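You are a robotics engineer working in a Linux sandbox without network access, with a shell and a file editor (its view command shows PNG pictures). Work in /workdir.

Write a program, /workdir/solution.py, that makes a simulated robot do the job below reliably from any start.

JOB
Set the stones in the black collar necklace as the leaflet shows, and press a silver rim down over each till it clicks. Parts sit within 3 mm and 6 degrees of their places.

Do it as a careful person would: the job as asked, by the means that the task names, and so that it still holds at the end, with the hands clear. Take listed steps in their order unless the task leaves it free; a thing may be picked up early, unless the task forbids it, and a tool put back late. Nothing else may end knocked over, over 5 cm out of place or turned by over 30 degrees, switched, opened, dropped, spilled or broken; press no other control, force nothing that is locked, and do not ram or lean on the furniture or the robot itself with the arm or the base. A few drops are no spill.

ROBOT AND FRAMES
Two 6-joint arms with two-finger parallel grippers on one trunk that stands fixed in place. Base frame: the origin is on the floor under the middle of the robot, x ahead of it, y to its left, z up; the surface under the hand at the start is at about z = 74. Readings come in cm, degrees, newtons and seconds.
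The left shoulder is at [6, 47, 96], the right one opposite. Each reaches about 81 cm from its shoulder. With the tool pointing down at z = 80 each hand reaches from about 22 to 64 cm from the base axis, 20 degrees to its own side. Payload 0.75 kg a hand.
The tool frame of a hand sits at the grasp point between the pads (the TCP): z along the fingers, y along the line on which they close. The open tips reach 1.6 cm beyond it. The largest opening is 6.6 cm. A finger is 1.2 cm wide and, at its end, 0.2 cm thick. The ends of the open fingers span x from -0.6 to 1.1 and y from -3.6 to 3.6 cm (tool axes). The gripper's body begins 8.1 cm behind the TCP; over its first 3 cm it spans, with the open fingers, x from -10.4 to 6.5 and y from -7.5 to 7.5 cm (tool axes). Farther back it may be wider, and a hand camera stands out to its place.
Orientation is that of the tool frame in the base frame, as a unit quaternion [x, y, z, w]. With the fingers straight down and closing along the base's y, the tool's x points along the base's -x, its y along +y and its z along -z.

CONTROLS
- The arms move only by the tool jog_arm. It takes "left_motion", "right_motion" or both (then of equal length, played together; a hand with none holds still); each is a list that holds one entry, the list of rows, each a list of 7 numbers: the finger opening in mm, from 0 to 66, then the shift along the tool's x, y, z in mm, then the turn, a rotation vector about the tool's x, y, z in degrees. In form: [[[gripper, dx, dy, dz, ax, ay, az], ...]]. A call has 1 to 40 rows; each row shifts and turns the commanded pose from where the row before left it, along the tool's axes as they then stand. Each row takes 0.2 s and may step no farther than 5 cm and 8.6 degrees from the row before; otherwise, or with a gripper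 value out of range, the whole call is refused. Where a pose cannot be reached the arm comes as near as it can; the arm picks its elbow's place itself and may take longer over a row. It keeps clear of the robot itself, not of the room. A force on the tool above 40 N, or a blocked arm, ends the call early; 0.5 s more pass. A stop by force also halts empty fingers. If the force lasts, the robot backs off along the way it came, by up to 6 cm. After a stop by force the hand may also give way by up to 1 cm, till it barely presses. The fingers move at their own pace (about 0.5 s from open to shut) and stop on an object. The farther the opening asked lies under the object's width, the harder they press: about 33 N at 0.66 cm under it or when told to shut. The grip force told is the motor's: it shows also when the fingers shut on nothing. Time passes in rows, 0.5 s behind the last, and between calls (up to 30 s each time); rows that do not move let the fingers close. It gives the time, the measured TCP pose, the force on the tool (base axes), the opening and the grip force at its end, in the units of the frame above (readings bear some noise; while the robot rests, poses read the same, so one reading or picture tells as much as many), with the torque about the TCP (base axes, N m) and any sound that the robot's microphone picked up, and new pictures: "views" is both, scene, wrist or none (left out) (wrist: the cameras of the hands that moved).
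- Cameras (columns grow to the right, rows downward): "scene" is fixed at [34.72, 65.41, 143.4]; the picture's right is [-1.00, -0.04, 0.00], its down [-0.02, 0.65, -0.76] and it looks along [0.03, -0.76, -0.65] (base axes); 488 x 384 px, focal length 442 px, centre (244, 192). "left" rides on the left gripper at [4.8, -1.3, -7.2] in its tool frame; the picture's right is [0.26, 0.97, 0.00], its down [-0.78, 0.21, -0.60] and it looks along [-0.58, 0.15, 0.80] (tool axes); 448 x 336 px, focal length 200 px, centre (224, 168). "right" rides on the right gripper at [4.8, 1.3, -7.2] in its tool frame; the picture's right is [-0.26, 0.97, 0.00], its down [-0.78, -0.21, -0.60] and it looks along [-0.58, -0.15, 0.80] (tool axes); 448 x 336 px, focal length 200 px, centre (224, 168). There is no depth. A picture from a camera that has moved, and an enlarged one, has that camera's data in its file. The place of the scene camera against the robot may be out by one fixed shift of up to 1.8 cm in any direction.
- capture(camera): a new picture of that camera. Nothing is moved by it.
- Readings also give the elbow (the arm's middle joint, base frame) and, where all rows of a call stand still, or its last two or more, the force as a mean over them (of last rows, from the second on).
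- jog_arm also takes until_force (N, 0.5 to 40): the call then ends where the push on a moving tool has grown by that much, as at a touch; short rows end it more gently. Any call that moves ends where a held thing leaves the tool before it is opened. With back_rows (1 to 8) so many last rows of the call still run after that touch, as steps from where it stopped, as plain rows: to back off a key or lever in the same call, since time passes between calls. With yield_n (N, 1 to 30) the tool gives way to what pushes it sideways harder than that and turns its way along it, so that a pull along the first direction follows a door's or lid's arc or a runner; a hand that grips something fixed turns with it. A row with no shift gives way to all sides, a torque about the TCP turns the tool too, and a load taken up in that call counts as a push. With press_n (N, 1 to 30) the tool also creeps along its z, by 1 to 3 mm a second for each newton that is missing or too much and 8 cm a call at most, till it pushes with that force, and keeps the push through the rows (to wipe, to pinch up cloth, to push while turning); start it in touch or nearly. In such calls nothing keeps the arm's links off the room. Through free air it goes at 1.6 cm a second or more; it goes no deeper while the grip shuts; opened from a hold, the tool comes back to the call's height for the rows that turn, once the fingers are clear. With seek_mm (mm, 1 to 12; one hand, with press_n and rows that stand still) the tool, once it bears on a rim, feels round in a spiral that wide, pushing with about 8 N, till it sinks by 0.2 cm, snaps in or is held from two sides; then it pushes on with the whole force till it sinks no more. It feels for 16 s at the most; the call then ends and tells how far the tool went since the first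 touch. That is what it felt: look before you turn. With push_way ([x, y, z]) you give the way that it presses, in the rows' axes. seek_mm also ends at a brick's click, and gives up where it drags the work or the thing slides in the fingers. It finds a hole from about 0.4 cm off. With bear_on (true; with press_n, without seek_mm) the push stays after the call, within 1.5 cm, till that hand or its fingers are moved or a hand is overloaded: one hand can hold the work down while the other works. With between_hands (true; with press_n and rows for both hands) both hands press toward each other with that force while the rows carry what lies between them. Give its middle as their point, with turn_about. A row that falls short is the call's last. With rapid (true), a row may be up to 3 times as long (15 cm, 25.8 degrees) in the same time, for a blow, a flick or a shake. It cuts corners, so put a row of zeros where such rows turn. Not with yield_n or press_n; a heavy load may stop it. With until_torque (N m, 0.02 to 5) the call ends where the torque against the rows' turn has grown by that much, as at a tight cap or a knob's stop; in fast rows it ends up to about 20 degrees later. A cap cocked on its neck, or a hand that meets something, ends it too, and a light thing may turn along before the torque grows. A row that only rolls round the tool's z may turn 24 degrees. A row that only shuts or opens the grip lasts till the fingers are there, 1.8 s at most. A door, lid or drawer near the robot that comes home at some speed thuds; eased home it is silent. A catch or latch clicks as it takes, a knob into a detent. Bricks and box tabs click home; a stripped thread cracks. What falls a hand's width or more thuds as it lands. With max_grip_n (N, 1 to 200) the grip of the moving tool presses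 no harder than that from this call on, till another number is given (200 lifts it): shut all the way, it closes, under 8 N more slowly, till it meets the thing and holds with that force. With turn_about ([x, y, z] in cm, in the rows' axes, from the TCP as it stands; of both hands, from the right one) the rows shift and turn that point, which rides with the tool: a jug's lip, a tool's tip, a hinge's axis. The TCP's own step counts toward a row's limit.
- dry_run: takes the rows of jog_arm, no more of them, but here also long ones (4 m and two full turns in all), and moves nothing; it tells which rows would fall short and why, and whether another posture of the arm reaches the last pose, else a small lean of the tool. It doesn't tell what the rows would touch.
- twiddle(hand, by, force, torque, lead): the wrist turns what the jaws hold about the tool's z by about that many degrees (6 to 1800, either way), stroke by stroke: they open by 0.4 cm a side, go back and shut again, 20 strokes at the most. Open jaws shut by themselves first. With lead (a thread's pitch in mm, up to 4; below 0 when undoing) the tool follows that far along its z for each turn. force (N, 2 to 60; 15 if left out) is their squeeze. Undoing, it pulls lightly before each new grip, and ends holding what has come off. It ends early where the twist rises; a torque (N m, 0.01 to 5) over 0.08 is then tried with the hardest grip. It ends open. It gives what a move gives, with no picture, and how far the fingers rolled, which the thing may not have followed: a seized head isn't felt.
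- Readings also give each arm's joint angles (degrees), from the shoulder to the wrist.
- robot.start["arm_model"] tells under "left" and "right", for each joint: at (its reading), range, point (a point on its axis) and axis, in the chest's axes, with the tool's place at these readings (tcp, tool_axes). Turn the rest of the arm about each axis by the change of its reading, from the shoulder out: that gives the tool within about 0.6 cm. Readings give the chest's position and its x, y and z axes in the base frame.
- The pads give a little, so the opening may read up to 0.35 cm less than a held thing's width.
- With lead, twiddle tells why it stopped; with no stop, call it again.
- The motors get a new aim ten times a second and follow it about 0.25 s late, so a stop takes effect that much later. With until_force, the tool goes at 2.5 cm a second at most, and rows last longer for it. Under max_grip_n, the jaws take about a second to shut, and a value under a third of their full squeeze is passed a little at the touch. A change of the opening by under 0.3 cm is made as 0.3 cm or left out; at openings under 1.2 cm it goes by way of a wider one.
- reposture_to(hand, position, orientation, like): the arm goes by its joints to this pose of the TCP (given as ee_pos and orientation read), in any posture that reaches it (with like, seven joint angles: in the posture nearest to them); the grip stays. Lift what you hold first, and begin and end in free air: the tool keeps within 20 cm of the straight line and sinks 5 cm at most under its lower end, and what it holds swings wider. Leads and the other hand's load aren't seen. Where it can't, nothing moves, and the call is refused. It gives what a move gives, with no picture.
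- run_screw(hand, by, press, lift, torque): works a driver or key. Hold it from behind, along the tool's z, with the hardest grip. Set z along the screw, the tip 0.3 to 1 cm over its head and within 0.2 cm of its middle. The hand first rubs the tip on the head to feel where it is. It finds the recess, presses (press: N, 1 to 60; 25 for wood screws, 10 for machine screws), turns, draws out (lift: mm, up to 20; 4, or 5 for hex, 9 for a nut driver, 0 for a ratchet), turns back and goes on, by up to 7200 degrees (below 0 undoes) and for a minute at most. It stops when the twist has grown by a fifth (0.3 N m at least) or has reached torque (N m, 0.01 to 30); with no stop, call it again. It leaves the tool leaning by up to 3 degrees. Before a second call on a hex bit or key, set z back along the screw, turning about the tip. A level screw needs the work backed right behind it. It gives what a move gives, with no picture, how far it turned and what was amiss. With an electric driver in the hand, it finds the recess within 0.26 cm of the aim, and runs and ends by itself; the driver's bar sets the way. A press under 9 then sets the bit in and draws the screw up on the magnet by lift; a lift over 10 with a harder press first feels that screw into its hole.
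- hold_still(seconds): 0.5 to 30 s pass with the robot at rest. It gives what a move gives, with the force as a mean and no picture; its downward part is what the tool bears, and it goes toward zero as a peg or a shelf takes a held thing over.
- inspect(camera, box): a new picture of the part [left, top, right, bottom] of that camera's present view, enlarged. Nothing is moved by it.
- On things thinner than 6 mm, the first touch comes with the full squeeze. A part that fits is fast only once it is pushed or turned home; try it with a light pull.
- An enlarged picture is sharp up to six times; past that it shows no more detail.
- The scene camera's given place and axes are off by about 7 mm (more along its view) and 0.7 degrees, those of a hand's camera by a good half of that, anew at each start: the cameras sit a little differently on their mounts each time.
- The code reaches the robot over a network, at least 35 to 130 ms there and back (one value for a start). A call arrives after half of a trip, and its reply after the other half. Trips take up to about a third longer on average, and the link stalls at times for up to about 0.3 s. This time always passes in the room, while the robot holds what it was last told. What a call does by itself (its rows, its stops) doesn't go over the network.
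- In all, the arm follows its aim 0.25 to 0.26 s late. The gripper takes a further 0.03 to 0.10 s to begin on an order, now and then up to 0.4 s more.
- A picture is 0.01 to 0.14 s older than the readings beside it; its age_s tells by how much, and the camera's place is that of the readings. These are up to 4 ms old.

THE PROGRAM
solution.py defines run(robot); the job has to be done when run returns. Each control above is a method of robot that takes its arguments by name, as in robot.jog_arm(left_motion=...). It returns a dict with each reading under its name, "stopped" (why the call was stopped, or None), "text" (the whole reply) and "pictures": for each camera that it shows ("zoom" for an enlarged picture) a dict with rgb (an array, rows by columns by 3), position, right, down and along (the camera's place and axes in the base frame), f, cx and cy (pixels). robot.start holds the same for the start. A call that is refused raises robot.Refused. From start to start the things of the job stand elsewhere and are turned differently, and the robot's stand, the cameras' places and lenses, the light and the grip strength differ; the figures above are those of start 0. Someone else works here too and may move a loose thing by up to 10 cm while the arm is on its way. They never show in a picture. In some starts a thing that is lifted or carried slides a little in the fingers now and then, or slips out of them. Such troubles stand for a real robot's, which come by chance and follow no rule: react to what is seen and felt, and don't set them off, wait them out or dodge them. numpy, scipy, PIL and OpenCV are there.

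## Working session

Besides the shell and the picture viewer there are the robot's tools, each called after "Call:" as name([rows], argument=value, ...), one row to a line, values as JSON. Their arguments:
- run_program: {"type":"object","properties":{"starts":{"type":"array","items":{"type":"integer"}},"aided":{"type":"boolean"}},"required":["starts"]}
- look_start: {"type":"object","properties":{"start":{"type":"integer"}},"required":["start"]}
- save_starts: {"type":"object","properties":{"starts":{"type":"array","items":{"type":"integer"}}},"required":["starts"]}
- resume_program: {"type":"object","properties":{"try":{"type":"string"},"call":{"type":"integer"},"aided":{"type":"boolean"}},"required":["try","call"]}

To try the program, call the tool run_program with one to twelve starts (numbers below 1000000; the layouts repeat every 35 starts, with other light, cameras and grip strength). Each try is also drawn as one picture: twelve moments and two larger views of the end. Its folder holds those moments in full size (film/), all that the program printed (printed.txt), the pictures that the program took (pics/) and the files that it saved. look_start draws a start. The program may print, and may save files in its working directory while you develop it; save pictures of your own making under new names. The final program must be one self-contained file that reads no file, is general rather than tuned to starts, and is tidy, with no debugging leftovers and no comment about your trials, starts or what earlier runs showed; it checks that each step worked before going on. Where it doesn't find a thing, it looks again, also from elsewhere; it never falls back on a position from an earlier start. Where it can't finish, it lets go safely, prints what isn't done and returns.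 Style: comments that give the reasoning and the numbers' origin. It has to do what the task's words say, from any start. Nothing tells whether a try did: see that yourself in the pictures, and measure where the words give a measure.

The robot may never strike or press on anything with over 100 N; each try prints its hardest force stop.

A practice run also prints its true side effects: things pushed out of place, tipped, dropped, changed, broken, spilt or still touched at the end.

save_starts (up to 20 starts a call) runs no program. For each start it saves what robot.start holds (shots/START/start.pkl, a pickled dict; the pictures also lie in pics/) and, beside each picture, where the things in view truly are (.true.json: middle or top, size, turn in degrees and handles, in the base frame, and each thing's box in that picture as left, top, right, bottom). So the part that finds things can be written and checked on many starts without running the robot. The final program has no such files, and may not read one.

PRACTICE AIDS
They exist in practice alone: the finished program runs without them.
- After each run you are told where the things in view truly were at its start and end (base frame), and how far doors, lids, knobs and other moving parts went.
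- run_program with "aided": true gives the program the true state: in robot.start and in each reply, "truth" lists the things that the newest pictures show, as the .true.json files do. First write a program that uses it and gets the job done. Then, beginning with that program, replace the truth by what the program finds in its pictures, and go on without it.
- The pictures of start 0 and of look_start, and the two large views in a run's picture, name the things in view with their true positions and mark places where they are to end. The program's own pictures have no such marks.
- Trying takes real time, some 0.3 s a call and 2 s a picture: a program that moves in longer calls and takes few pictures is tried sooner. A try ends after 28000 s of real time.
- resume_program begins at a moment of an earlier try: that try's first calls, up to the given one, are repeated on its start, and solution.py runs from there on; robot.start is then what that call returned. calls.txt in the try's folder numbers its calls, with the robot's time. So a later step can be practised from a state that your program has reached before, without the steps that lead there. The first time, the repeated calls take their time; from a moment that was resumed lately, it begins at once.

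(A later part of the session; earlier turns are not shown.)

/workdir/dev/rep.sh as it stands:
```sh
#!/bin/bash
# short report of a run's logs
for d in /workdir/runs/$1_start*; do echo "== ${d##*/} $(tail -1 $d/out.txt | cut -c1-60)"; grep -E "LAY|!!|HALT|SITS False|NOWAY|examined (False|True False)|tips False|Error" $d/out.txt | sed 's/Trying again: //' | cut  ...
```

Call:
run_program(starts=[152,153,154,155,156,157,158,159,160,161,162,163])

```text
start 152: the program ran to its end; ended at 1227 s after 821 calls; force stops 0; side effects: none; picture: runs/051_start152/film.png
truly, at the start (base frame, cm): large purple stone middle [55.2, 15.7, 75.8], turned 96.0 degrees; medium teal stone middle [42.0, -7.9, 75.7], turned 142.0 degrees; medium teal stone middle [60.0, 12.3, 75.7], turned 26.0 degrees; small red stone middle [63.5, 16.3, 75.7], turned 10.0 degrees; small red stone middle [28.4, 13.6, 74.6], turned 108.0 degrees; tiny blue stone middle [39.3, 8.3, 74.5], turned -61.0 degrees; tiny blue stone middle [42.6, 32.6, 74.5], turned -79.0 degrees; large silver rim middle [44.2, -20.3, 75.5], turned 27.0 degrees; medium silver rim middle [47.7, -28.4, 75.3], turned -8.0 degrees; medium silver rim middle [63.3, -23.3, 75.5], turned -70.0 degrees; small silver rim middle [36.0, -15.1, 74.4], turned 0.0 degrees; small silver rim middle [40.9, 3.5, 75.2], turned -127.0 degrees; tiny silver rim middle [45.8, -14.6, 75.5], turned -157.0 degrees; tiny silver rim middle [39.0, -3.6, 74.4], turned -133.0 degrees; medium yellow stone middle [46.0, 18.8, 75.7], turned -90.0 degrees; small green stone middle [59.0, 24.1, 75.7], turned -90.0 degrees
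truly, at the end (base frame, cm): large purple stone middle [49.2, 0.3, 76.2], turned 138.0 degrees; medium teal stone middle [49.9, -3.4, 76.1], turned -160.0 degrees; medium teal stone middle [50.1, 3.8, 76.1], turned 10.0 degrees; small red stone middle [52.3, 6.4, 76.1], turned -8.0 degrees; small red stone middle [52.0, -6.1, 76.1], turned 15.0 degrees; tiny blue stone middle [54.7, -7.5, 76.0], turned -98.0 degrees; tiny blue stone middle [55.2, 7.7, 76.0], turned 39.0 degrees; large silver rim middle [49.2, 0.3, 75.9], turned -161.0 degrees; medium silver rim middle [49.9, -3.4, 75.9], turned 157.0 degrees; medium silver rim middle [50.1, 3.8, 75.9], turned 17.0 degrees; small silver rim middle [51.9, -6.0, 75.9], turned -104.0 degrees; small silver rim middle [52.3, 6.3, 75.9], turned -39.0 degrees; tiny silver rim middle [55.1, 7.7, 75.9], turned -177.0 degrees; tiny silver rim middle [54.6, -7.5, 75.9], turned 139.0 degrees; black collar necklace middle [55.2, 0.1, 75.5], turned -92.0 degrees; collar stone board middle [53.5, 0.0, 74.8], turned -90.0 degrees

start 153: the program ran to its end; ended at 1074 s after 727 calls; force stops 0; side effects: none; picture: runs/051_start153/film.png
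truly, at the start (base frame, cm): large purple stone middle [52.4, 36.0, 74.7], turned 110.0 degrees; medium teal stone middle [26.0, 28.9, 74.6], turned 49.0 degrees; medium teal stone middle [47.7, -8.5, 75.7], turned -78.0 degrees; small red stone middle [63.5, 25.4, 75.7], turned -80.0 degrees; small red stone middle [48.7, 41.7, 74.6], turned -118.0 degrees; tiny blue stone middle [42.6, -13.1, 75.6], turned -53.0 degrees; tiny blue stone middle [36.3, 19.3, 74.5], turned 152.0 degrees; large silver rim middle [36.7, 0.2, 74.4], turned -18.0 degrees; medium silver rim middle [61.2, -22.9, 75.5], turned 118.0 degrees; medium silver rim middle [59.0, -8.5, 75.5], turned -90.0 degrees; small silver rim middle [35.5, -12.9, 74.4], turned -51.0 degrees; small silver rim middle [43.8, -19.0, 75.5], turned 26.0 degrees; tiny silver rim middle [55.8, -27.3, 74.4], turned -143.0 degrees; tiny silver rim middle [59.4, -13.9, 75.5], turned 77.0 degrees; medium yellow stone middle [46.0, 23.8, 75.7], turned -90.0 degrees; small green stone middle [59.0, 29.1, 75.7], turned -90.0 degrees
truly, at the end (base frame, cm): large purple stone middle [49.1, 5.0, 76.2], turned -153.0 degrees; medium teal stone middle [50.0, 8.5, 76.1], turned 157.0 degrees; medium teal stone middle [50.0, 1.4, 76.1], turned -19.0 degrees; small red stone middle [52.2, -1.2, 76.1], turned -117.0 degrees; small red stone middle [52.1, 11.1, 76.1], turned 107.0 degrees; tiny blue stone middle [54.9, -2.6, 76.0], turned 85.0 degrees; tiny blue stone middle [54.8, 12.6, 76.0], turned 60.0 degrees; large silver rim middle [49.1, 4.9, 75.9], turned 70.0 degrees; medium silver rim middle [50.0, 1.3, 75.9], turned -167.0 degrees; medium silver rim middle [49.9, 8.5, 75.9], turned -26.0 degrees; small silver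 rim middle [52.0, 11.1, 75.9], turned 65.0 degrees; small silver rim middle [52.2, -1.2, 75.9], turned -173.0 degrees; tiny silver rim middle [54.9, -2.6, 75.9], turned 145.0 degrees; tiny silver rim middle [54.8, 12.6, 75.9], turned -13.0 degrees; black collar necklace middle [55.2, 5.0, 75.5], turned -89.0 degrees; collar stone board middle [53.5, 5.0, 74.8], turned -90.0 degrees

start 154: the program ran to its end; ended at 1753 s after 1072 calls; force stops 0; side effects: none; picture: runs/051_start154/film.png
truly, at the start (base frame, cm): large purple stone middle [44.9, 29.4, 74.7], turned -132.0 degrees; medium teal stone middle [40.3, 24.6, 75.7], turned 155.0 degrees; medium teal stone middle [30.7, 19.7, 74.6], turned 117.0 degrees; small red stone middle [39.7, 33.5, 74.6], turned -149.0 degrees; small red stone middle [27.7, 4.2, 74.6], turned -134.0 degrees; tiny blue stone middle [59.2, 17.9, 75.6], turned 3.0 degrees; tiny blue stone middle [25.6, 13.7, 74.5], turned -43.0 degrees; large silver rim middle [35.6, -14.1, 75.1], turned -89.0 degrees; medium silver rim middle [37.5, -1.9, 75.5], turned -65.0 degrees; medium silver rim middle [45.0, -25.9, 75.5], turned 165.0 degrees; small silver rim middle [47.3, -15.6, 75.5], turned 88.0 degrees; small silver rim middle [59.0, -23.1, 75.5], turned -39.0 degrees; tiny silver rim middle [38.3, -7.1, 75.5], turned 70.0 degrees; tiny silver rim middle [42.6, -32.6, 74.4], turned -160.0 degrees; medium yellow stone middle [41.0, 18.8, 75.7], turned -90.0 degrees; small green stone middle [54.0, 24.1, 75.7], turned -90.0 degrees
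truly, at the end (base frame, cm): large purple stone middle [44.1, 0.1, 76.2], turned 54.0 degrees; medium teal stone middle [45.1, 3.7, 76.1], turned 36.0 degrees; medium teal stone middle [44.9, -3.5, 76.1], turned 15.0 degrees; small red stone middle [47.2, 6.3, 76.1], turned -76.0 degrees; small red stone middle [47.0, -6.1, 76.1], turned 133.0 degrees; tiny blue stone middle [50.0, 7.7, 76.0], turned -38.0 degrees; tiny blue stone middle [49.7, -7.5, 76.0], turned -79.0 degrees; large silver rim middle [44.1, 0.1, 75.9], turned 103.0 degrees; medium silver rim middle [45.0, 3.7, 75.9], turned -53.0 degrees; medium silver rim middle [44.9, -3.5, 75.9], turned 7.0 degrees; small silver rim middle [47.2, 6.3, 75.9], turned 162.0 degrees; small silver rim middle [47.0, -6.1, 75.9], turned 116.0 degrees; tiny silver rim middle [50.1, 8.1, 76.2], turned 169.0 degrees; tiny silver rim middle [49.7, -7.6, 75.9], turned 112.0 degrees; black collar necklace middle [50.2, 0.0, 75.5], turned -91.0 degrees; collar stone board middle [48.5, 0.0, 74.8], turned -90.0 degrees
Not done: 1 x tiny blue stone.
Not done: 1 x tiny rim.

start 155: the program ran to its end; ended at 1140 s after 787 calls; force stops 0; side effects: none; picture: runs/051_start155/film.png
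truly, at the start (base frame, cm): large purple stone middle [51.0, 36.3, 74.7], turned 21.0 degrees; medium teal stone middle [33.9, 32.2, 74.6], turned -153.0 degrees; medium teal stone middle [58.4, 18.5, 75.7], turned 96.0 degrees; small red stone middle [40.9, 17.5, 75.7], turned -78.0 degrees; small red stone middle [42.5, 34.9, 74.6], turned 84.0 degrees; tiny blue stone middle [52.2, 24.8, 75.6], turned -76.0 degrees; tiny blue stone middle [52.8, 21.3, 75.6], turned 45.0 degrees; large silver rim middle [29.5, 13.5, 74.4], turned 45.0 degrees; medium silver rim middle [36.1, 12.3, 75.3], turned 51.0 degrees; medium silver rim middle [40.8, -21.6, 75.5], turned -69.0 degrees; small silver rim middle [29.2, -1.9, 74.4], turned 7.0 degrees; small silver rim middle [46.0, -8.5, 75.5], turned 130.0 degrees; tiny silver rim middle [53.6, 16.8, 75.5], turned 77.0 degrees; tiny silver rim middle [48.8, -15.0, 75.5], turned 49.0 degrees; black collar necklace middle [50.2, 5.0, 75.5], turned -90.0 degrees; collar stone board middle [48.5, 5.0, 74.8], turned -90.0 degrees
truly, at the end (base frame, cm): large purple stone middle [44.1, 5.1, 76.2], turned -99.0 degrees; medium teal stone middle [44.9, 1.5, 76.1], turned 164.0 degrees; medium teal stone middle [45.0, 8.6, 76.1], turned 81.0 degrees; small red stone middle [47.1, 11.3, 76.1], turned 143.0 degrees; small red stone middle [47.0, -1.1, 76.1], turned -69.0 degrees; tiny blue stone middle [49.9, 12.6, 76.0], turned -158.0 degrees; tiny blue stone middle [49.8, -2.5, 76.0], turned 119.0 degrees; large silver rim middle [44.1, 5.1, 75.9], turned 154.0 degrees; medium silver rim middle [45.0, 8.7, 75.9], turned -88.0 degrees; medium silver rim middle [44.9, 1.5, 75.9], turned -141.0 degrees; small silver rim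 middle [47.2, 11.2, 75.9], turned -68.0 degrees; small silver rim middle [47.0, -1.1, 75.9], turned -113.0 degrees; tiny silver rim middle [50.0, 12.6, 75.9], turned -163.0 degrees; tiny silver rim middle [49.7, -2.6, 75.9], turned 117.0 degrees; black collar necklace middle [50.2, 5.0, 75.5], turned -91.0 degrees; medium yellow stone middle [41.0, 23.8, 75.7], turned -90.0 degrees

start 156: the program ran to its end; ended at 972 s after 725 calls; force stops 0; side effects: none; picture: runs/051_start156/film.png
truly, at the start (base frame, cm): large purple stone middle [33.4, 9.7, 74.7], turned 162.0 degrees; medium teal stone middle [32.1, 16.5, 74.6], turned 8.0 degrees; medium teal stone middle [59.4, -19.8, 75.7], turned 101.0 degrees; small red stone middle [37.7, 19.7, 75.7], turned 149.0 degrees; small red stone middle [25.7, 14.9, 74.6], turned -109.0 degrees; tiny blue stone middle [59.3, 11.2, 75.6], turned -94.0 degrees; tiny blue stone middle [50.6, 18.7, 75.6], turned -90.0 degrees; large silver rim middle [40.1, -37.2, 74.4], turned -89.0 degrees; medium silver rim middle [35.9, -12.6, 75.2], turned 78.0 degrees; medium silver rim middle [36.0, -3.3, 75.3], turned -22.0 degrees; small silver rim middle [34.3, -24.8, 74.4], turned -75.0 degrees; small silver rim middle [58.8, -35.6, 74.4], turned 76.0 degrees; tiny silver rim middle [49.7, -17.6, 75.5], turned -164.0 degrees; tiny silver rim middle [54.3, -17.8, 75.5], turned 34.0 degrees; medium yellow stone middle [41.0, 13.8, 75.7], turned -90.0 degrees; small green stone middle [54.0, 19.1, 75.7], turned -90.0 degrees
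truly, at the end (base frame, cm): large purple stone middle [44.1, -4.8, 76.2], turned -94.0 degrees; medium teal stone middle [45.1, -1.2, 76.1], turned -140.0 degrees; medium teal stone middle [44.9, -8.4, 76.1], turned 55.0 degrees; small red stone middle [47.3, 1.3, 76.1], turned -97.0 degrees; small red stone middle [47.0, -11.1, 76.1], turned -80.0 degrees; tiny blue stone middle [49.7, -12.5, 76.0], turned 17.0 degrees; tiny blue stone middle [50.0, 2.7, 76.0], turned -166.0 degrees; large silver rim middle [44.1, -4.8, 75.9], turned -155.0 degrees; medium silver rim middle [44.9, -8.4, 75.9], turned -153.0 degrees; medium silver rim middle [45.1, -1.3, 75.9], turned -106.0 degrees; small silver rim middle [47.2, 1.3, 75.9], turned 128.0 degrees; small silver rim middle [47.0, -11.1, 75.9], turned -16.0 degrees; tiny silver rim middle [50.0, 2.7, 75.9], turned 120.0 degrees; tiny silver rim middle [49.7, -12.5, 75.9], turned -9.0 degrees; black collar necklace middle [50.2, -4.9, 75.5], turned -91.0 degrees; collar stone board middle [48.5, -5.0, 74.8], turned -90.0 degrees

start 157: the program ran to its end; ended at 1142 s after 778 calls; force stops 0; side effects: none; picture: runs/051_start157/film.png
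truly, at the start (base frame, cm): large purple stone middle [42.2, -5.6, 75.8], turned 176.0 degrees; medium teal stone middle [45.4, 21.6, 75.7], turned 141.0 degrees; medium teal stone middle [41.6, 8.6, 75.7], turned 89.0 degrees; small red stone middle [32.1, 15.9, 74.6], turned 64.0 degrees; small red stone middle [63.4, 6.4, 75.7], turned 17.0 degrees; tiny blue stone middle [52.7, 22.9, 75.6], turned 38.0 degrees; tiny blue stone middle [59.9, 6.6, 75.6], turned -127.0 degrees; large silver rim middle [35.1, -10.6, 74.4], turned 77.0 degrees; medium silver rim middle [57.7, -28.8, 75.5], turned -47.0 degrees; medium silver rim middle [51.9, -40.4, 74.4], turned 27.0 degrees; small silver rim middle [63.6, -19.4, 75.5], turned -117.0 degrees; small silver rim middle [36.5, 7.8, 74.4], turned -164.0 degrees; tiny silver rim middle [33.7, -16.9, 74.4], turned -135.0 degrees; tiny silver rim middle [44.6, -32.5, 75.5], turned -24.0 degrees; black collar necklace middle [55.2, -5.0, 75.5], turned -90.0 degrees; medium yellow stone middle [46.0, 13.8, 75.7], turned -90.0 degrees
truly, at the end (base frame, cm): large purple stone middle [49.1, -4.7, 76.2], turned -80.0 degrees; medium teal stone middle [50.2, -1.1, 76.1], turned -26.0 degrees; medium teal stone middle [49.9, -8.3, 76.1], turned 17.0 degrees; small red stone middle [52.4, 1.3, 76.1], turned -97.0 degrees; small red stone middle [51.9, -11.0, 76.1], turned 134.0 degrees; tiny blue stone middle [55.2, 2.6, 76.0], turned -93.0 degrees; tiny blue stone middle [54.5, -12.6, 76.0], turned 19.0 degrees; large silver rim middle [49.1, -4.7, 75.9], turned -126.0 degrees; medium silver rim middle [50.1, -1.1, 75.9], turned 82.0 degrees; medium silver rim middle [49.8, -8.3, 75.9], turned -160.0 degrees; small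 silver rim middle [51.8, -11.0, 75.9], turned -92.0 degrees; small silver rim middle [52.4, 1.4, 75.9], turned 165.0 degrees; tiny silver rim middle [55.2, 2.6, 75.9], turned -53.0 degrees; tiny silver rim middle [54.5, -12.5, 75.9], turned -122.0 degrees; black collar necklace middle [55.2, -5.0, 75.5], turned -93.0 degrees; medium yellow stone middle [46.0, 13.8, 75.7], turned -90.0 degrees

start 158: the program ran to its end; ended at 1122 s after 783 calls; force stops 0; side effects: none; picture: runs/051_start158/film.png
truly, at the start (base frame, cm): large purple stone middle [69.2, 30.9, 75.8], turned 78.0 degrees; medium teal stone middle [38.2, 29.2, 74.6], turned -136.0 degrees; medium teal stone middle [38.9, 23.5, 74.6], turned 75.0 degrees; small red stone middle [56.8, 25.8, 75.7], turned -147.0 degrees; small red stone middle [70.4, 24.7, 75.7], turned 93.0 degrees; tiny blue stone middle [51.6, 18.9, 75.6], turned 36.0 degrees; tiny blue stone middle [47.5, 8.6, 75.6], turned -144.0 degrees; large silver rim middle [40.1, 9.2, 74.4], turned -157.0 degrees; medium silver rim middle [53.0, -21.9, 75.5], turned 69.0 degrees; medium silver rim middle [37.6, 0.5, 74.4], turned -115.0 degrees; small silver rim middle [46.0, -4.0, 75.2], turned -53.0 degrees; small silver rim middle [51.9, -16.6, 75.5], turned -13.0 degrees; tiny silver rim middle [61.0, -15.0, 75.5], turned 21.0 degrees; tiny silver rim middle [58.2, -27.0, 74.4], turned -28.0 degrees; medium yellow stone middle [51.0, 23.8, 75.7], turned -90.0 degrees; black collar necklace middle [60.2, 5.0, 75.5], turned -90.0 degrees
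truly, at the end (base frame, cm): large purple stone middle [54.1, 5.2, 76.2], turned 56.0 degrees; medium teal stone middle [55.0, 8.8, 76.1], turned 110.0 degrees; medium teal stone middle [54.8, 1.6, 76.1], turned -62.0 degrees; small red stone middle [57.2, 11.2, 76.1], turned -49.0 degrees; small red stone middle [57.0, -1.1, 76.1], turned 49.0 degrees; tiny blue stone middle [60.0, 12.6, 76.0], turned -40.0 degrees; tiny blue stone middle [59.7, -2.6, 76.0], turned -130.0 degrees; large silver rim middle [54.1, 5.2, 75.9], turned 113.0 degrees; medium silver rim middle [54.9, 1.6, 75.9], turned 8.0 degrees; medium silver rim middle [55.0, 8.7, 75.9], turned -94.0 degrees; small silver rim middle [57.2, 11.3, 75.9], turned 120.0 degrees; small silver rim middle [56.9, -1.1, 75.9], turned 99.0 degrees; tiny silver rim middle [60.0, 12.6, 75.9], turned -28.0 degrees; tiny silver rim middle [59.7, -2.5, 75.9], turned -92.0 degrees; black collar necklace middle [60.2, 5.0, 75.5], turned -91.0 degrees; collar stone board middle [58.5, 5.0, 74.8], turned -90.0 degrees

start 159: the program ran to its end; ended at 1133 s after 801 calls; force stops 0; side effects: none; picture: runs/051_start159/film.png
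truly, at the start (base frame, cm): large purple stone middle [59.2, 29.6, 75.8], turned 178.0 degrees; medium teal stone middle [36.9, 29.3, 75.7], turned -33.0 degrees; medium teal stone middle [27.9, 24.1, 74.6], turned -158.0 degrees; small red stone middle [51.8, 36.3, 74.6], turned -75.0 degrees; small red stone middle [40.6, 40.0, 74.6], turned 26.0 degrees; tiny blue stone middle [58.6, -11.6, 75.6], turned 59.0 degrees; tiny blue stone middle [42.9, 17.8, 75.6], turned -128.0 degrees; large silver rim middle [43.2, -33.6, 74.4], turned -132.0 degrees; medium silver rim middle [53.8, -28.3, 74.4], turned -72.0 degrees; medium silver rim middle [49.9, -21.8, 75.5], turned -76.0 degrees; small silver rim middle [46.3, -26.9, 74.4], turned 85.0 degrees; small silver rim middle [38.2, 14.2, 75.5], turned 11.0 degrees; tiny silver rim middle [35.9, -10.2, 75.1], turned -146.0 degrees; tiny silver rim middle [50.9, -12.8, 75.5], turned -99.0 degrees; medium yellow stone middle [41.0, 23.8, 75.7], turned -90.0 degrees; black collar necklace middle [50.2, 5.0, 75.5], turned -90.0 degrees
truly, at the end (base frame, cm): large purple stone middle [44.1, 5.2, 76.2], turned 149.0 degrees; medium teal stone middle [45.0, 8.7, 76.1], turned 124.0 degrees; medium teal stone middle [44.9, 1.5, 76.1], turned 22.0 degrees; small red stone middle [47.0, -1.1, 76.1], turned 107.0 degrees; small red stone middle [47.2, 11.3, 76.1], turned 52.0 degrees; tiny blue stone middle [49.7, -2.6, 76.0], turned 67.0 degrees; tiny blue stone middle [50.0, 12.6, 76.0], turned 50.0 degrees; large silver rim middle [44.2, 5.1, 75.9], turned 127.0 degrees; medium silver rim middle [44.9, 1.5, 75.9], turned 89.0 degrees; medium silver rim middle [45.1, 8.7, 75.9], turned 82.0 degrees; small silver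 rim middle [47.0, -1.1, 75.9], turned -6.0 degrees; small silver rim middle [47.3, 11.3, 75.9], turned 152.0 degrees; tiny silver rim middle [49.7, -2.6, 75.9], turned -72.0 degrees; tiny silver rim middle [50.0, 12.6, 75.9], turned -104.0 degrees; black collar necklace middle [50.2, 5.0, 75.5], turned -91.0 degrees; collar stone board middle [48.5, 5.0, 74.8], turned -90.0 degrees

start 160: the program ran to its end; ended at 942 s after 650 calls; force stops 3, the hardest at 41 N; side effects: none; picture: runs/051_start160/film.png
truly, at the start (base frame, cm): large purple stone middle [54.9, 12.0, 75.8], turned -143.0 degrees; medium teal stone middle [39.6, 1.8, 75.7], turned -75.0 degrees; medium teal stone middle [34.1, 10.1, 74.6], turned -172.0 degrees; small red stone middle [48.7, 16.1, 75.7], turned 109.0 degrees; small red stone middle [40.1, 25.2, 74.6], turned 78.0 degrees; tiny blue stone middle [33.9, 6.3, 74.5], turned -173.0 degrees; tiny blue stone middle [30.2, 12.6, 74.5], turned -142.0 degrees; large silver rim middle [47.5, -18.5, 75.5], turned -90.0 degrees; medium silver rim middle [30.6, -9.5, 74.4], turned -168.0 degrees; medium silver rim middle [37.6, -15.7, 75.5], turned -43.0 degrees; small silver rim middle [53.9, -33.5, 75.3], turned 73.0 degrees; small silver rim middle [45.4, -25.1, 75.5], turned -20.0 degrees; tiny silver rim middle [54.6, -25.0, 75.5], turned 12.0 degrees; tiny silver rim middle [59.3, -17.8, 75.5], turned 179.0 degrees; medium yellow stone middle [41.0, 13.8, 75.7], turned -90.0 degrees; black collar necklace middle [50.2, -5.0, 75.5], turned -90.0 degrees
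truly, at the end (base frame, cm): large purple stone middle [31.7, 8.8, 75.1], turned 88.0 degrees; medium teal stone middle [31.7, 5.2, 75.0], turned 176.0 degrees; medium teal stone middle [30.0, 12.2, 75.0], turned -120.0 degrees; small red stone middle [27.3, 14.3, 75.0], turned -24.0 degrees; small red stone middle [30.2, 2.2, 75.0], turned 76.0 degrees; tiny blue stone middle [25.9, 12.1, 74.6], turned 76.0 degrees; tiny blue stone middle [27.9, 0.2, 74.9], turned -55.0 degrees; large silver rim middle [31.7, 8.9, 74.8], turned -97.0 degrees; medium silver rim middle [30.6, -9.5, 74.4], turned -168.0 degrees; medium silver rim middle [37.6, -15.7, 75.5], turned -43.0 degrees; small silver rim middle [53.9, -33.5, 75.2], turned 72.0 degrees; small silver rim middle [45.4, -25.1, 75.5], turned -20.0 degrees; tiny silver rim middle [54.6, -25.0, 75.5], turned 13.0 degrees; tiny silver rim middle [59.3, -17.8, 75.5], turned 179.0 degrees; black collar necklace middle [25.8, 7.5, 74.4], turned 103.0 degrees; medium yellow stone middle [41.0, 13.8, 75.7], turned -90.0 degrees
abort

start 161: the program ran to its end; ended at 995 s after 724 calls; force stops 0; side effects: none; picture: runs/051_start161/film.png
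truly, at the start (base frame, cm): large purple stone middle [63.5, 18.8, 75.8], turned 145.0 degrees; medium teal stone middle [53.2, 18.7, 75.7], turned 63.0 degrees; medium teal stone middle [64.5, 25.2, 75.7], turned 60.0 degrees; small red stone middle [47.6, 29.3, 74.9], turned 5.0 degrees; small red stone middle [43.6, 25.2, 75.7], turned 154.0 degrees; tiny blue stone middle [54.9, 23.4, 75.6], turned 165.0 degrees; tiny blue stone middle [30.0, 18.6, 74.5], turned 131.0 degrees; large silver rim middle [45.6, -36.7, 74.4], turned 78.0 degrees; medium silver rim middle [60.5, -23.6, 75.5], turned -25.0 degrees; medium silver rim middle [62.9, -14.0, 75.5], turned 44.0 degrees; small silver rim middle [36.5, -22.2, 74.4], turned -1.0 degrees; small silver rim middle [42.2, 12.0, 75.5], turned -7.0 degrees; tiny silver rim middle [41.9, 0.6, 75.5], turned -34.0 degrees; tiny silver rim middle [31.8, -29.2, 74.4], turned 23.0 degrees; medium yellow stone middle [46.0, 18.8, 75.7], turned -90.0 degrees; small green stone middle [59.0, 24.1, 75.7], turned -90.0 degrees
truly, at the end (base frame, cm): large purple stone middle [49.1, -0.1, 76.2], turned 124.0 degrees; medium teal stone middle [50.1, -3.7, 76.1], turned 107.0 degrees; medium teal stone middle [50.0, 3.4, 76.1], turned 42.0 degrees; small red stone middle [52.0, 6.1, 76.1], turned 159.0 degrees; small red stone middle [52.3, -6.3, 76.1], turned -129.0 degrees; tiny blue stone middle [54.7, 7.6, 76.0], turned 85.0 degrees; tiny blue stone middle [55.0, -7.6, 76.0], turned 61.0 degrees; large silver rim middle [49.2, -0.1, 75.9], turned -15.0 degrees; medium silver rim middle [50.1, -3.7, 75.9], turned 3.0 degrees; medium silver rim middle [50.0, 3.5, 75.9], turned 70.0 degrees; small silver rim middle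 [52.2, -6.3, 75.9], turned 174.0 degrees; small silver rim middle [52.0, 6.1, 75.9], turned -160.0 degrees; tiny silver rim middle [54.8, 7.6, 75.9], turned -19.0 degrees; tiny silver rim middle [55.0, -7.6, 75.9], turned -154.0 degrees; black collar necklace middle [55.2, 0.0, 75.5], turned -89.0 degrees; collar stone board middle [53.5, 0.0, 74.8], turned -90.0 degrees

start 162: the program ran to its end; ended at 1095 s after 737 calls; force stops 0; side effects: none; picture: runs/051_start162/film.png
truly, at the start (base frame, cm): large purple stone middle [38.4, 20.6, 74.7], turned 143.0 degrees; medium teal stone middle [47.5, 31.9, 74.6], turned -22.0 degrees; medium teal stone middle [62.6, 20.1, 75.7], turned -78.0 degrees; small red stone middle [33.0, 6.6, 74.6], turned -157.0 degrees; small red stone middle [53.7, 24.8, 75.7], turned -23.0 degrees; tiny blue stone middle [41.9, 30.2, 74.5], turned 34.0 degrees; tiny blue stone middle [38.5, 13.7, 74.5], turned 18.0 degrees; large silver rim middle [41.6, -28.8, 75.0], turned 171.0 degrees; medium silver rim middle [34.1, -7.3, 74.4], turned -29.0 degrees; medium silver rim middle [53.2, -23.5, 75.5], turned 77.0 degrees; small silver rim middle [62.3, -26.7, 75.5], turned -141.0 degrees; small silver rim middle [58.2, -13.5, 75.5], turned 145.0 degrees; tiny silver rim middle [38.3, -19.4, 74.4], turned -122.0 degrees; tiny silver rim middle [48.7, -32.5, 74.4], turned 29.0 degrees; medium yellow stone middle [46.0, 18.8, 75.7], turned -90.0 degrees; black collar necklace middle [55.2, 0.0, 75.5], turned -90.0 degrees
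truly, at the end (base frame, cm): large purple stone middle [49.2, 0.0, 76.2], turned -113.0 degrees; medium teal stone middle [50.0, 3.6, 76.1], turned 63.0 degrees; medium teal stone middle [50.0, -3.6, 76.1], turned -57.0 degrees; small red stone middle [52.1, -6.2, 76.1], turned -177.0 degrees; small red stone middle [52.2, 6.2, 76.1], turned -150.0 degrees; tiny blue stone middle [54.9, 7.6, 76.0], turned 143.0 degrees; tiny blue stone middle [54.9, -7.6, 76.0], turned -21.0 degrees; large silver rim middle [49.2, 0.0, 75.9], turned 16.0 degrees; medium silver rim middle [50.0, 3.6, 75.9], turned -37.0 degrees; medium silver rim middle [50.0, -3.6, 75.9], turned 37.0 degrees; small silver rim middle [52.1, -6.2, 75.9], turned -105.0 degrees; small silver rim middle [52.2, 6.2, 75.9], turned 171.0 degrees; tiny silver rim middle [54.9, 7.6, 75.9], turned -52.0 degrees; tiny silver rim middle [54.9, -7.6, 75.9], turned -117.0 degrees; black collar necklace middle [55.2, 0.0, 75.5], turned -90.0 degrees; collar stone board middle [53.5, 0.0, 74.8], turned -90.0 degrees

start 163: the program ran to its end; ended at 967 s after 686 calls; force stops 0; side effects: none; picture: runs/051_start163/film.png
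truly, at the start (base frame, cm): large purple stone middle [42.0, -9.8, 74.7], turned -108.0 degrees; medium teal stone middle [51.9, 34.3, 74.6], turned 157.0 degrees; medium teal stone middle [41.0, 10.5, 74.6], turned -114.0 degrees; small red stone middle [35.1, 19.4, 74.6], turned -25.0 degrees; small red stone middle [49.0, 6.9, 75.7], turned -159.0 degrees; tiny blue stone middle [52.9, -12.3, 75.6], turned 53.0 degrees; tiny blue stone middle [34.3, 10.2, 74.5], turned 65.0 degrees; large silver rim middle [52.4, -28.5, 75.3], turned -129.0 degrees; medium silver rim middle [63.7, -19.2, 75.5], turned -109.0 degrees; medium silver rim middle [43.5, -21.7, 74.4], turned -55.0 degrees; small silver rim middle [64.8, -30.9, 74.4], turned 38.0 degrees; small silver rim middle [58.4, -23.9, 75.5], turned -103.0 degrees; tiny silver rim middle [63.6, 12.7, 75.5], turned -180.0 degrees; tiny silver rim middle [47.2, -0.4, 75.5], turned 132.0 degrees; medium yellow stone middle [51.0, 18.8, 75.7], turned -90.0 degrees; black collar necklace middle [60.2, 0.0, 75.5], turned -90.0 degrees
truly, at the end (base frame, cm): large purple stone middle [54.2, -0.2, 76.2], turned -24.0 degrees; medium teal stone middle [54.9, 3.4, 76.1], turned -63.0 degrees; medium teal stone middle [55.1, -3.7, 76.1], turned -114.0 degrees; small red stone middle [57.0, 6.1, 76.1], turned -130.0 degrees; small red stone middle [57.2, -6.3, 76.1], turned 171.0 degrees; tiny blue stone middle [60.0, -7.6, 76.0], turned 69.0 degrees; tiny blue stone middle [59.7, 7.6, 76.0], turned -37.0 degrees; large silver rim middle [54.1, -0.2, 75.9], turned 24.0 degrees; medium silver rim middle [54.9, 3.4, 75.9], turned -114.0 degrees; medium silver rim middle [55.1, -3.7, 75.9], turned -172.0 degrees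; small silver rim middle [57.3, -6.3, 75.9], turned 48.0 degrees; small silver rim middle [57.0, 6.1, 75.9], turned 19.0 degrees; tiny silver rim middle [59.7, 7.5, 75.9], turned -147.0 degrees; tiny silver rim middle [60.0, -7.6, 75.9], turned 132.0 degrees; black collar necklace middle [60.2, 0.0, 75.5], turned -89.0 degrees; medium yellow stone middle [51.0, 18.8, 75.7], turned -90.0 degrees
```

```bash
cd /workdir/dev; ./rep.sh 051 200 | head -120
```

```text
== 051_start152 1226 END
 430   LAY [34.   18.   74.87] tilt 93 lean -46 cost 29.5
 473   LAY [28.    0.   74.56] tilt 0 lean -53 cost 16.6
 948   LAY [ 36.   -18.    75.28] tilt 93 lean -51 cost 29.6
1003   LAY [ 34.   -16.    74.56] tilt 0 lean -56 cost 14.8
1124   LAY [30.    0.   74.56] tilt 0 lean -5 cost 14.9
== 051_start153 1074 END
 896   LAY [30.    0.   74.37] tilt 0 lean 25 cost 15.3
== 051_start154 1753 END
 268   SITS False small red stone 
 371 !! the tiny blue stone isn't where it was.
 379 examined False False tiny blue stone [59.5 18.4 75.4] T0 
 421   SITS False tiny blue stone 
 423   SITS False tiny blue stone 
 423 !! the tiny blue stone doesn't sit right.
 446 !! what the fingers hold isn't as wide as the tiny blue stone.
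1029   SITS False tiny rim 
1032   SITS False tiny rim 
1032 !! the tiny rim doesn't sit right.
1058 !! what the fingers hold isn't as wide as the tiny rim.
1070 examined True False tiny rim [50.4  8.5 76.3] T28 
1082 examined True False tiny rim [50.3  8.5 76.1] T20 
1092 examined False False tiny rim [50.5  8.6 76. ] T25 
1100   SITS False tiny blue stone 
1101   SITS False tiny blue stone 
1101 !! the tiny blue stone doesn't sit right.
1127 examined False False tiny blue stone [50.2  7.9 75.8] T0 
1148 examined False False tiny blue stone [50.6  7.9 75.9] T87 
1318 examined True False tiny blue stone [50.   8.1 75.8] T153 
1328 examined False False tiny blue stone [50.   8.1 75.8] T153 
1345 examined False False tiny blue stone [50.2  9.3 75.9] T92 
1360 examined False False tiny blue stone [50.3  7.5 75.9] T87 
1374 examined False False tiny blue stone [50.1  7.5 75.7] T179 
1388 examined False False tiny blue stone [50.5  7.8 75.9] T86 
1404 examined False False tiny blue stone [50.6  7.9 76. ] T85 
1423 examined False False tiny blue stone [50.8  7.7 76. ] T83 
1442 examined False False tiny blue stone [50.2  9.  75.9] T90 
1456 examined True False tiny blue stone [50.1  8.2 75.8] T159 
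1462 examined False False tiny blue stone [50.1  8.2 75.8] T159 
1635 examined False False tiny blue stone [50.3  7.8 75.7] T176 
1647 examined False False tiny blue stone [50.6  8.  76. ] T80 
1661 examined False False tiny blue stone [50.7  7.9 76. ] T86 
1679 examined False False tiny blue stone [50.6  8.  76. ] T82 
1690 examined True False tiny blue stone [50.6  8.5 76.5] T13 
1697 examined True False tiny blue stone [50.6  8.3 76.5] T27 
1712 examined False False tiny blue stone [50.4  9.4 75. ] T106 
1734 examined True False tiny blue stone [50.1  8.3 75.8] T161 
1742 examined False False tiny blue stone [50.1  8.3 75.8] T161 
1753 !! Not done: 1 x tiny blue stone.
1753 !! Not done: 1 x tiny rim.
== 051_start155 1140 END
 166   LAY [46.   22.   76.22] tilt 93 lean -48 cost 31.6
 190 examined True False medium teal stone [45.8 21.9 76.2] T90 
 217   LAY [32.    6.   74.67] tilt 10 lean -41 cost 16.7
 340   LAY [46.   22.   76.07] tilt 93 lean -48 cost 31.8
 385   LAY [32.    6.   74.64] tilt 10 lean -41 cost 16.6
 715 !! OFF FACE 0.30 #157 clicked True
 908 !! what the fingers hold isn't as wide as the small rim.
== 051_start156  972 END
 164   SITS False large purple stone 
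 388   LAY [28.    0.   74.43] tilt 0 lean 30 cost 15.6
== 051_start157 1142 END
 397   LAY [30.    0.   74.62] tilt -10 lean 29 cost 16.4
 486   LAY [30.    0.   74.48] tilt 0 lean 32 cost 15.4
1049   LAY [32.   12.   74.48] tilt 0 lean 36 cost 14.8
1134 !! OFF FACE 0.27 #278 clicked True
== 051_start158 1122 END
 288   NOWAY left [ 11.52  53.61  53.65  27.93  48.49 -52.55] [ 27.21  54.46  52.69 -30.89  50.3   53.9 ] head 2.66 4.43 leaflet 9.5 off [ 0.19  0.09 -0.36  0.74 -2.34  0.97]
 288   NOWAY left [ 11.52  53.61  53.65  27.93  48.49 -52.55] [ 28.84  51.44  62.18 -43.07  43.04  66.55] head 2.66 4.05 leaflet 9.5 off [ 0.19  0.09 -0.36  0.74 -2.34  0.97]
 288   NOWAY left [ 11.52  53.61  53.65  27.93  48.49 -52.55] [ 31.37  58.49  48.15 -43.04  57.41  73.86] head 2.66 4.05 leaflet 9.5 off [ 0.19  0.09 -0.36  0.74 -2.34  0.97]
 288   NOWAY left [ 11.52  53.61  53.65  27.93  48.49 -52.55] [ 24.41  50.27  60.92 -24.17  40.32  38.22] head 2.66 4.43 leaflet 9.5 off [ 0.19  0.09 -0.36  0.74 -2.34  0.97]
 288   NOWAY left [ 11.52  53.61  53.65  27.93  48.49 -52.55] [ 25.52  47.25  70.49 -38.03  30.96  52.49] head 2.66 4.05 leaflet 9.5 off [ 0.19  0.09 -0.36  0.74 -2.34  0.97]
 288   NOWAY left [ 11.52  53.61  53.65  27.93  48.49 -52.55] [ 23.33  55.36  48.01 -15.84  52.32  29.53] head 2.66 3.12 leaflet 9.5 off [ 0.19  0.09 -0.36  0.74 -2.34  0.97]
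 288   NOWAY left [ 11.52  53.61  53.65  27.93  48.49 -52.55] [ 29.73  45.74  62.95 -32.7   50.23  57.73] head 2.66 7.75 leaflet 9.5 off [ 0.19  0.09 -0.36  0.74 -2.34  0.97]
 682   LAY [30.    0.   74.42] tilt 0 lean 24 cost 15.1
 828   SITS False small rim 
 830   SITS False small rim 
 830 !! the small rim doesn't sit right.
 931   LAY [30.    0.   74.42] tilt 0 lean 27 cost 15.4
== 051_start159 1133 END
 160 !! the large purple stone isn't where it was.
 168 examined False False large purple stone [59.5 29.5 75.6] T0 
 211   SITS False large purple stone 
 291   SITS False medium teal stone 
 431 !! what the fingers hold isn't as wide as the tiny blue stone.
 603 !! OFF FACE 0.26 #146 clicked True
 834 !! MAKE ROOM tiny rim [ 36.1 -10.4  75.1] T41
 842 examined True False medium rim [ 36.2 -10.6  75.1] T51 
 842 !! there is no way to take the tiny rim.
 854 !! MAKE ROOM tiny rim [ 36.1 -10.3  75.1] T41
 886   LAY [ 44.   -16.    75.45] tilt 0 lean 23 cost 14.5
 985 !! the tiny rim isn't where it was.
1001 examined True False tiny rim [37.2 -8.7 75.1] T60 
1010 examined True False small rim [37.4 -9.5 76.3] T87 
1036   LAY [28.    0.   74.35] tilt 0 lean -16 cost 15.1
== 051_start160  942 ABORT
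 248   LAY [ 42.   -20.    76.09] tilt 93 lean -50 cost 31.1
 288   LAY [ 42.   -20.    75.48] tilt 0 lean -54 cost 16.1
 433 examined False False small red stone [40.3 25.8 74.5] T180 
 465   LAY [44.   32.   74.84] tilt 93 lean -52 cost 31.5
 510   LAY [44.   32.   74.38] tilt 0 lean -52 cost 14.7
 728   press tips False landed [0.13 0.15 0.22] 3:z-0.03,xy0.02,F3/8 (0.63) y0.07 10:z-0.07,xy0.06,F8/16 (0.60) y0.07 16:z-0.13,xy0.12,F5/18 (0.63) y0.06 21:z-0.13,xy0.15,F10/25 (0.64) y0.05 25:z-0.12
 728 !! the large rim didn't click.
 745   HALT stopped in row 5 (right hand): the force on the tool passed its limit at 40 N (the reading [-2.  -2.4  2.3] heard None [44.55 -4.89 78.08]
 749   press tips False landed [0.09 0.1  0.17] 3:z-0.01,xy0.03,F3/8 (0.64) y0.09 10:z-0.04,xy0.04,F4/16 (0.63) y0.09 16:z-0.04,xy0.05,F8/25 (0.65) y0.09 21:z-0.05,xy0.04,F11/30 (0.64) y0.08 (0.64) y0
 749 !! the large rim didn't click.
 767   HALT stopped in row 5 (right hand): the force on the tool passed its limit at 41 N (the reading [-1.1 -0.7  2.1] heard None [44.58 -5.31 78.11]
 771   press tips False landed [ 0.1  -0.06  0.21] 3:z-0.04,xy0.05,F13/8 (0.59) y0.08 10:z-0.04,xy0.02,F14/16 (0.59) y0.05 16:z-0.03,xy0.09,F18/22 (0.58) y0.02 21:z-0.02,xy0.13,F7/26 (0.57) y0.06 25:z
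 771 !! the large rim didn't click.
 791   HALT stopped in row 5 (right hand): the force on the tool passed its limit at 40 N (the reading [-2.9 -2.1  0.5] heard None [45.05 -5.08 78.22]
 794   press tips False landed [0.04 0.02 0.22] 3:z-0.07,xy0.04,F3/6 (0.55) y0.03 10:z-0.07,xy0.03,F2/16 (0.57) y0.03 16:z-0.07,xy0.06,F17/23 (0.55) y0.02 21:z-0.06,xy0.10,F24/26 (0.54) y0.01 25:z-0.0
 794 !! the large rim didn't click.
 819   press tips False landed [-0.01 -0.    0.16] 3:z-0.00,xy0.01,F16/7 (0.56) y0.01 10:z-0.00,xy0.02,F6/16 (0.54) y0.01 16:z-0.00,xy0.03,F7/22 (0.55) y0.01 21:z-0.01,xy0.04,F1/28 (0.56) y0.01 25:z-0
 819 !! the large rim didn't click.
 851 !! the collar isn't where it was.
 864 !! the collar is not to be seen.
 864   LAY [30.   10.   74.38] tilt 0 lean 30 cost 14.8
 873   HALT stopped in row 3 (left hand): the held thing left the tool; the commanded pose is now the  [ 0.5  0.  -1. ] heard None [30.08  9.49 76.7 ]
 873 !! stopped in row 3 (left hand): the held thing left the tool; the commanded pose is now the measured one.
 883 !! the collar isn't where it was.
```

```bash
cd /workdir/dev; cat src/80_hands.py
```

```text
# ---------------------------------------------------------------- taking and setting a part
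SQUEEZE = .8        # cm under a part's width: from 0.66 on the grip has its full 33 N
PAD_GIVE = .11      # cm that the opening then reads under the width, give or take 0.06
CENTRED = .08       # cm: a rim's mouth is that much wider than the cup, and a stone's chamfer more
HOVER = .8          # of a part's base over its seat: clear of the cup's wall, and little enough for a stone to drop
GRIP_PUSHES = (7,)                  # N; from about 13 on, a rim that has caught on its cup slides in the fingers
TIP_PUSHES = 10, 16, 21, 25, 28     # N; a push fit needs up to about 25, and with friction 30 would read as a stop
# The fingertips may slide on a rim's face, most as it clicks. 0.39 cm to one side, one of them is in the groove between
# the rim and the stone; so no push begins more than 0.2 cm off, and from 0.28 cm on a tip is taken to be caught.
ON_FACE, IN_GROOVE = .2, .28


class CollarLost(Failed):
    def __init__(self):
        super().__init__("the collar isn't where it was")


def tip_heights(tool, opening, pose):
    """How far the corners of the fingertips lie over the plane of this pose's base."""
    corners = np.vstack([finger_section(side, opening, 0) for side in (1, -1)]) @ tool[1].T + tool[0]
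    return (corners - pose[0]) @ pose[1][:, 2]


def regain(arm, room):
    """After a stop: up by rows, which need no knowledge of the aim, and then tell the robot the aim anew."""
    for height in (2, 1):
        try:
            rise(arm, room, height)
        except Halted:
            continue
    for share in (.1, .5, 1):
        try:
            return arm.restart(drawn_in(arm.q, share))
        except arm.robot.Refused:
            continue


class Setter(Lookout):
    def __init__(self, robot):
        super().__init__(robot)
        self.part = None    # the part in the hand
        self.held = None    # and its pose in the tool frame

    def lower(self, position, axes):
        """A short way in nearly free air; the last cm is left to Arm.ease."""
        arm = self.arm
        goal = arm.joints_for((position, axes))
        if not np.isfinite(goal).all():
            raise Failed("out of reach")
        arm.follow(np.linspace(arm.q, goal, 3)[1:])

    def take(self, part, plan):
        """Close the fingers on a part, going by two pictures on the way down."""
        self.use(plan.arm)
        arm, kind, pose = self.arm, part.kind, part.pose

        def over(axes, height):
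            return grip_point(pose) - axes @ plan.pad + height * UP

        tips = tip_heights((over(plan.axes, 0), plan.axes), plan.opening, (pose[0], np.eye(3))).min() + pose[0][2]
        clear = kind.hull(pose)[:, 2].max() - tips + .4
        arm.opening = plan.opening
        part.stances.append(plan.axes)
        part.examined = False
        travel(arm, self.room, (over(plan.axes, clear + 2.7), plan.axes))
        for reach in (1.6, .8):
            picture = narrowed(arm.look(grip_point(pose), 3.2), kind, pose[0])
            fit = refit(picture, kind, pose, reach, [.4] * 3 + [1 if part.tilt < 1 else 3] * 3)
            # The two pictures agree within 0.1 cm or so, unless one of the fits is wrong.
            if not good(fit) or (reach < 1 and np.linalg.norm((fit.pose[0] - pose[0])[:2]) > .45):
                raise Failed(f"the {kind.name} isn't where it was")
            pose = fit.pose[0], pose[1] if part.tilt < 1 else fit.pose[1]
            if reach > 1:
                self.lower(over(plan.axes, clear), plan.axes)
        for height, within in ((clear - .3, .25), (.5, .25), (0, 0), (0, .2)):
            if np.linalg.norm(over(arm.pose[1], height) - arm.pose[0]) > within:
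                arm.ease(over(arm.pose[1], height))
        if arm.pose[0][2] > over(arm.pose[1], .4)[2]:
            raise Failed(f"the fingers don't get down beside the {kind.name}")
        arm.grip(2 * kind.radius - SQUEEZE)
        # The next size, and a stone's cup, are at least 0.3 cm wider or narrower.
        if abs(arm.width + PAD_GIVE - 2 * kind.radius) > .17:
            raise Failed(f"what the fingers hold isn't as wide as the {kind.name}")
        # Closing centres the part between the fingers and squares it to them.
        position, axes = relative(arm.pose, pose)
        axis = unit(axes[:, 2] * [1, 0, 1])
        self.part, self.held = part, (grip_point((position, axes)) * [1, 0, 1] - GRIP_HEIGHT * axis, axes_along(axis))
        self.room.load = kind.hull(self.held)

    def lift(self):
        """Lift the part and see just how it sits in the fingers."""
        arm, part = self.arm, self.part
        self.withdraw()
        picture = arm.look(grip_point(compose(arm.pose, self.held)), 2.5)
        expected = compose(picture.tool, self.held)
        fit = refit(picture, part.kind, expected, .4, [.1] * 3 + [1.5 if part.tilt < 1 else 3] * 3)
        self.held = relative(picture.tool, fit.pose)
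        if not self.watch_hold(picture):
            raise Failed(f"the {part.kind.name} sits badly in the fingers")

    def watch_hold(self, picture):
        """Follow the part if it has slid in the fingers; says whether its pose there is known."""
        kind, pose = self.part.kind, compose(picture.tool, self.held)
        if self.arm.empty:
            raise Failed(f"the {kind.name} slipped out")
        stayed = align(picture, lambda at: kind.outline(at, picture.pose[0]), pose, [.01] * 3 + [.1] * 3, [1.5])
        free = refit(picture, kind, pose, .6, [.2] * 3 + [6] * 3)
        # A free fit always gains a little, and may catch on the cup behind; so it has to be clearly better.
        slid = merit(free) > merit(stayed) + .2 * stayed.length and good(free, .5)
        if slid:
            self.held = relative(picture.tool, free.pose)
        return slid or good(stayed, .3)

    def release(self, spare):
        self.part, self.room.load = None, NO_LOAD
        self.arm.grip(self.arm.width + spare)

    def withdraw(self):
        """Up and away, the first cm slowly."""
        self.arm.ease(self.arm.pose[0] + .9 * UP, touching=True)
        rise(self.arm, self.room, .8)

    def let_go(self, spare):
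        self.release(spare)
        self.withdraw()

    def lay_down(self, put):
        """Set the part on the table or the board, feeling for it, since its height is only known to some mm."""
        arm, part = self.arm, self.part

        def over(axes, height):
            return put.spot - axes @ grip_point(self.held) + height * UP

        travel(arm, self.room, (over(put.axes, 4.5), put.axes))
        self.lower(over(put.axes, 1.4), put.axes)
        arm.ease(over(arm.pose[1], .6))
        for depth in (.3, .7, 1.1):
            arm.ease(over(arm.pose[1], -depth), touching=True)
            if arm.pose[0][2] > over(arm.pose[1], .3 - depth)[2]:
                break
        arm.relax()
        pose = compose(arm.pose, self.held)
        middle = pose[0] + pose[1][:, 2] * part.kind.height / 2
        part.pose = resting(self.room, part.kind, middle + 20 * UP, middle, pose[1][:, 2] if abs(put.tilt) > 45 else UP)
        part.stances = []
        self.let_go(1.2)

    def line_up(self, cup, axes, hover, centred):
        """Bring the held part, or else the point of the hand that self.held names, to hover over a cup. Hand and cup
        are measured in the same picture, so the arm's errors drop out. Gives the cup's seat as this arm sees it,
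        or None if the part has slid and needs a new stance."""
        arm, room, part = self.arm, self.room, self.part
        seat, slant = cup.pose(room.collar)[0], slant_of(self.held[1][:, 2])

        def over(axes, height):
            return seat - axes @ self.held[0] + height * UP

        travel(arm, room, (over(axes, 3.5), axes))
        for look in range(14):
            picture = arm.look(seat + .6 * UP, 6)
            if part:
                self.watch_hold(picture)
                if abs(slant_of(self.held[1][:, 2]) - slant) > 3:
                    rise(arm, room)
                    return None
                picture.block(part.kind.hull(compose(picture.tool, self.held), .05))
            fit = track_collar(arm, room, picture)
            if not good(fit):
                raise CollarLost()
            seat = cup.pose(fit.pose)[0]
            miss = arm.pose[0] - over(arm.pose[1], 0)
            if look == 0:
                # Where there is a stone already, its dome has to be cleared.
                self.lower(over(axes, 1.4 if part and part.kind.hue else 2), axes)
            elif look > 1 and np.hypot(*miss[:2]) < centred * np.clip((look - 1) / 4, 1, 2) and miss[2] < hover + .2:
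                return seat
            else:
                arm.ease(over(arm.pose[1], hover))
        raise Failed("the hand won't line up with the cup")

    def off_middle(self, rim):
        """How far the fingertips on a rim's face lie to one side, along the line on which they close."""
        top = compose(self.arm.pose, self.held)[0]
        picture = self.arm.look(top, 2.2, .03)
        fit = refit(picture, rim.kind, (top - RIM_HEIGHT * UP, np.eye(3)), .7, [.4, .4, .15, 2, 2, 2])
        return abs((compose(fit.pose, (RIM_HEIGHT * UP, np.eye(3)))[0] - top) @ picture.tool[1][:, 1]) if good(fit, .3) else np.inf

    def unwedge(self, rim):
        """A fingertip in the groove would take the collar up with it; closing the fingers works it out over the dome."""
        arm = self.arm
        for change in (-.6, .6) if self.off_middle(rim) > IN_GROOVE else ():
            # The robot takes the fingertip's coming free for a load that is lost, and ends that move.
            with suppress(Halted):
                arm.ease(arm.pose[0] + .35 * UP, touching=True)
            with suppress(Halted):
                arm.grip(arm.opening + change)

    def press(self, rim, goal):
        """Go down to the goal and push harder and harder till the rim clicks; then take the hand away."""
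        arm, gripped = self.arm, self.part is not None
        arm.clicked = False
        try:
            arm.ease(goal, touching=True)
            arm.push(3, arm.q)
            anchor = arm.q
            for newtons in GRIP_PUSHES if gripped else TIP_PUSHES:
                if arm.clicked or (not gripped and self.off_middle(rim) > ON_FACE):
                    break
                arm.push(newtons, anchor)
            if gripped:
                # A light push stays on till the fingers are open, or the hand may spring back and take the rim along.
                arm.push(3, arm.q)
                self.release(.8)
            arm.relax()
            if not gripped:
                self.unwedge(rim)
            self.withdraw()
        except Halted:
            # Let go before anything else, or the rim takes the collar up with it.
            if not gripped:
                self.unwedge(rim)
            self.release(.5)
            regain(arm, self.room)
        finally:
            rim.fast = arm.clicked
            # One that hasn't clicked may have come off, so it counts as loose till it is seen on its cup.
            rim.cup = self.room.cup_near(rim.pose[0], 1) if rim.fast else None

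    def see_collar(self, picture, cup, kind):
        """The collar in this picture, whatever lies in this cup masked; notes where it has got to."""
        free = picture.free.copy()
        picture.block(kind.hull(cup.pose(self.room.collar), .3))
        fit = track_collar(self.arm, self.room, picture)
        picture.free = free
        if not good(fit):
            raise CollarLost()
        self.room.move_collar(fit.pose)
        return fit.pose

    def sits_in(self, picture, kind, cup):
        """Whether a stone lies in the middle of its cup, or a rim well enough on it to be pressed."""
        seat = cup.pose(self.see_collar(picture, cup, kind))
        if kind.hue:
            # Under 0.1 cm when it is seated, over 0.2 when it rides on the wall.
            return colour_miss(picture, kind, seat, self.room.rimmed(cup)) < .16
        fit = refit(picture, kind, seat, .8, [.4, .4, .1, 5, 5, 5])
        position, axes = relative(seat, fit.pose)
        # A rim that rests on its cup is seen within 0.25 cm of the middle, one that is cocked from 0.37 on.
        return good(fit) and np.hypot(*position[:2]) < .31 and angle_between(axes[:, 2], UP) < 12 \
            and framed(picture, kind, fit.pose)

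    def check_seat(self, part, cup):
        """Look from where the hand is, and in doubt from a little farther off."""
        point = cup.pose(self.room.collar, 1)[0]
        sits = self.sits_in(self.arm.look(point, 6), part.kind, cup) or part.fast \
            or self.sits_in(self.look_at(point, 16, 6, lambda sight, q: steep(sight), [self.arm]), part.kind, cup)
        part.cup = cup if sits else None
        if not sits:
            raise Failed(f"the {part.kind.name} doesn't sit right")

    def set_in(self, cup, seat):
        """From the hover: drop the stone, or push the rim on. Lowered any farther, a stone would be cocked by the
        fingertips landing on the cup's wall."""
        arm, part = self.arm, self.part
        part.pose, part.stances = cup.pose(self.room.collar), []
        if part.kind.hue:
            self.let_go(.5)
        else:
            self.press(part, seat - arm.pose[1] @ self.held[0] + (RESTING + .1) * UP)
        self.check_seat(part, cup)

    def press_home(self, rim):
        """Press on the top face of a rim that rests on its cup."""
        plan = pressing(self.arms, self.room, rim, self.arm)
        if plan is None:
            raise Failed(f"there is no way to press the {rim.kind.name}")
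        rim.stances.append(plan.axes)
        self.use(plan.arm)
        arm, cup = self.arm, rim.cup
        arm.opening, self.held = plan.opening, (plan.pad, plan.axes.T)
        # The face is 0.5 cm wide, so the fingertips needn't be as well centred as a part.
        seat = self.line_up(cup, plan.axes, RESTING + RIM_HEIGHT + .4, 1.6 * CENTRED)
        self.press(rim, seat - arm.pose[1] @ plan.pad + (RESTING + RIM_HEIGHT - .1) * UP)
        self.check_seat(rim, cup)
        if not rim.fast:
            raise Failed(f"the {rim.kind.name} didn't click")
```

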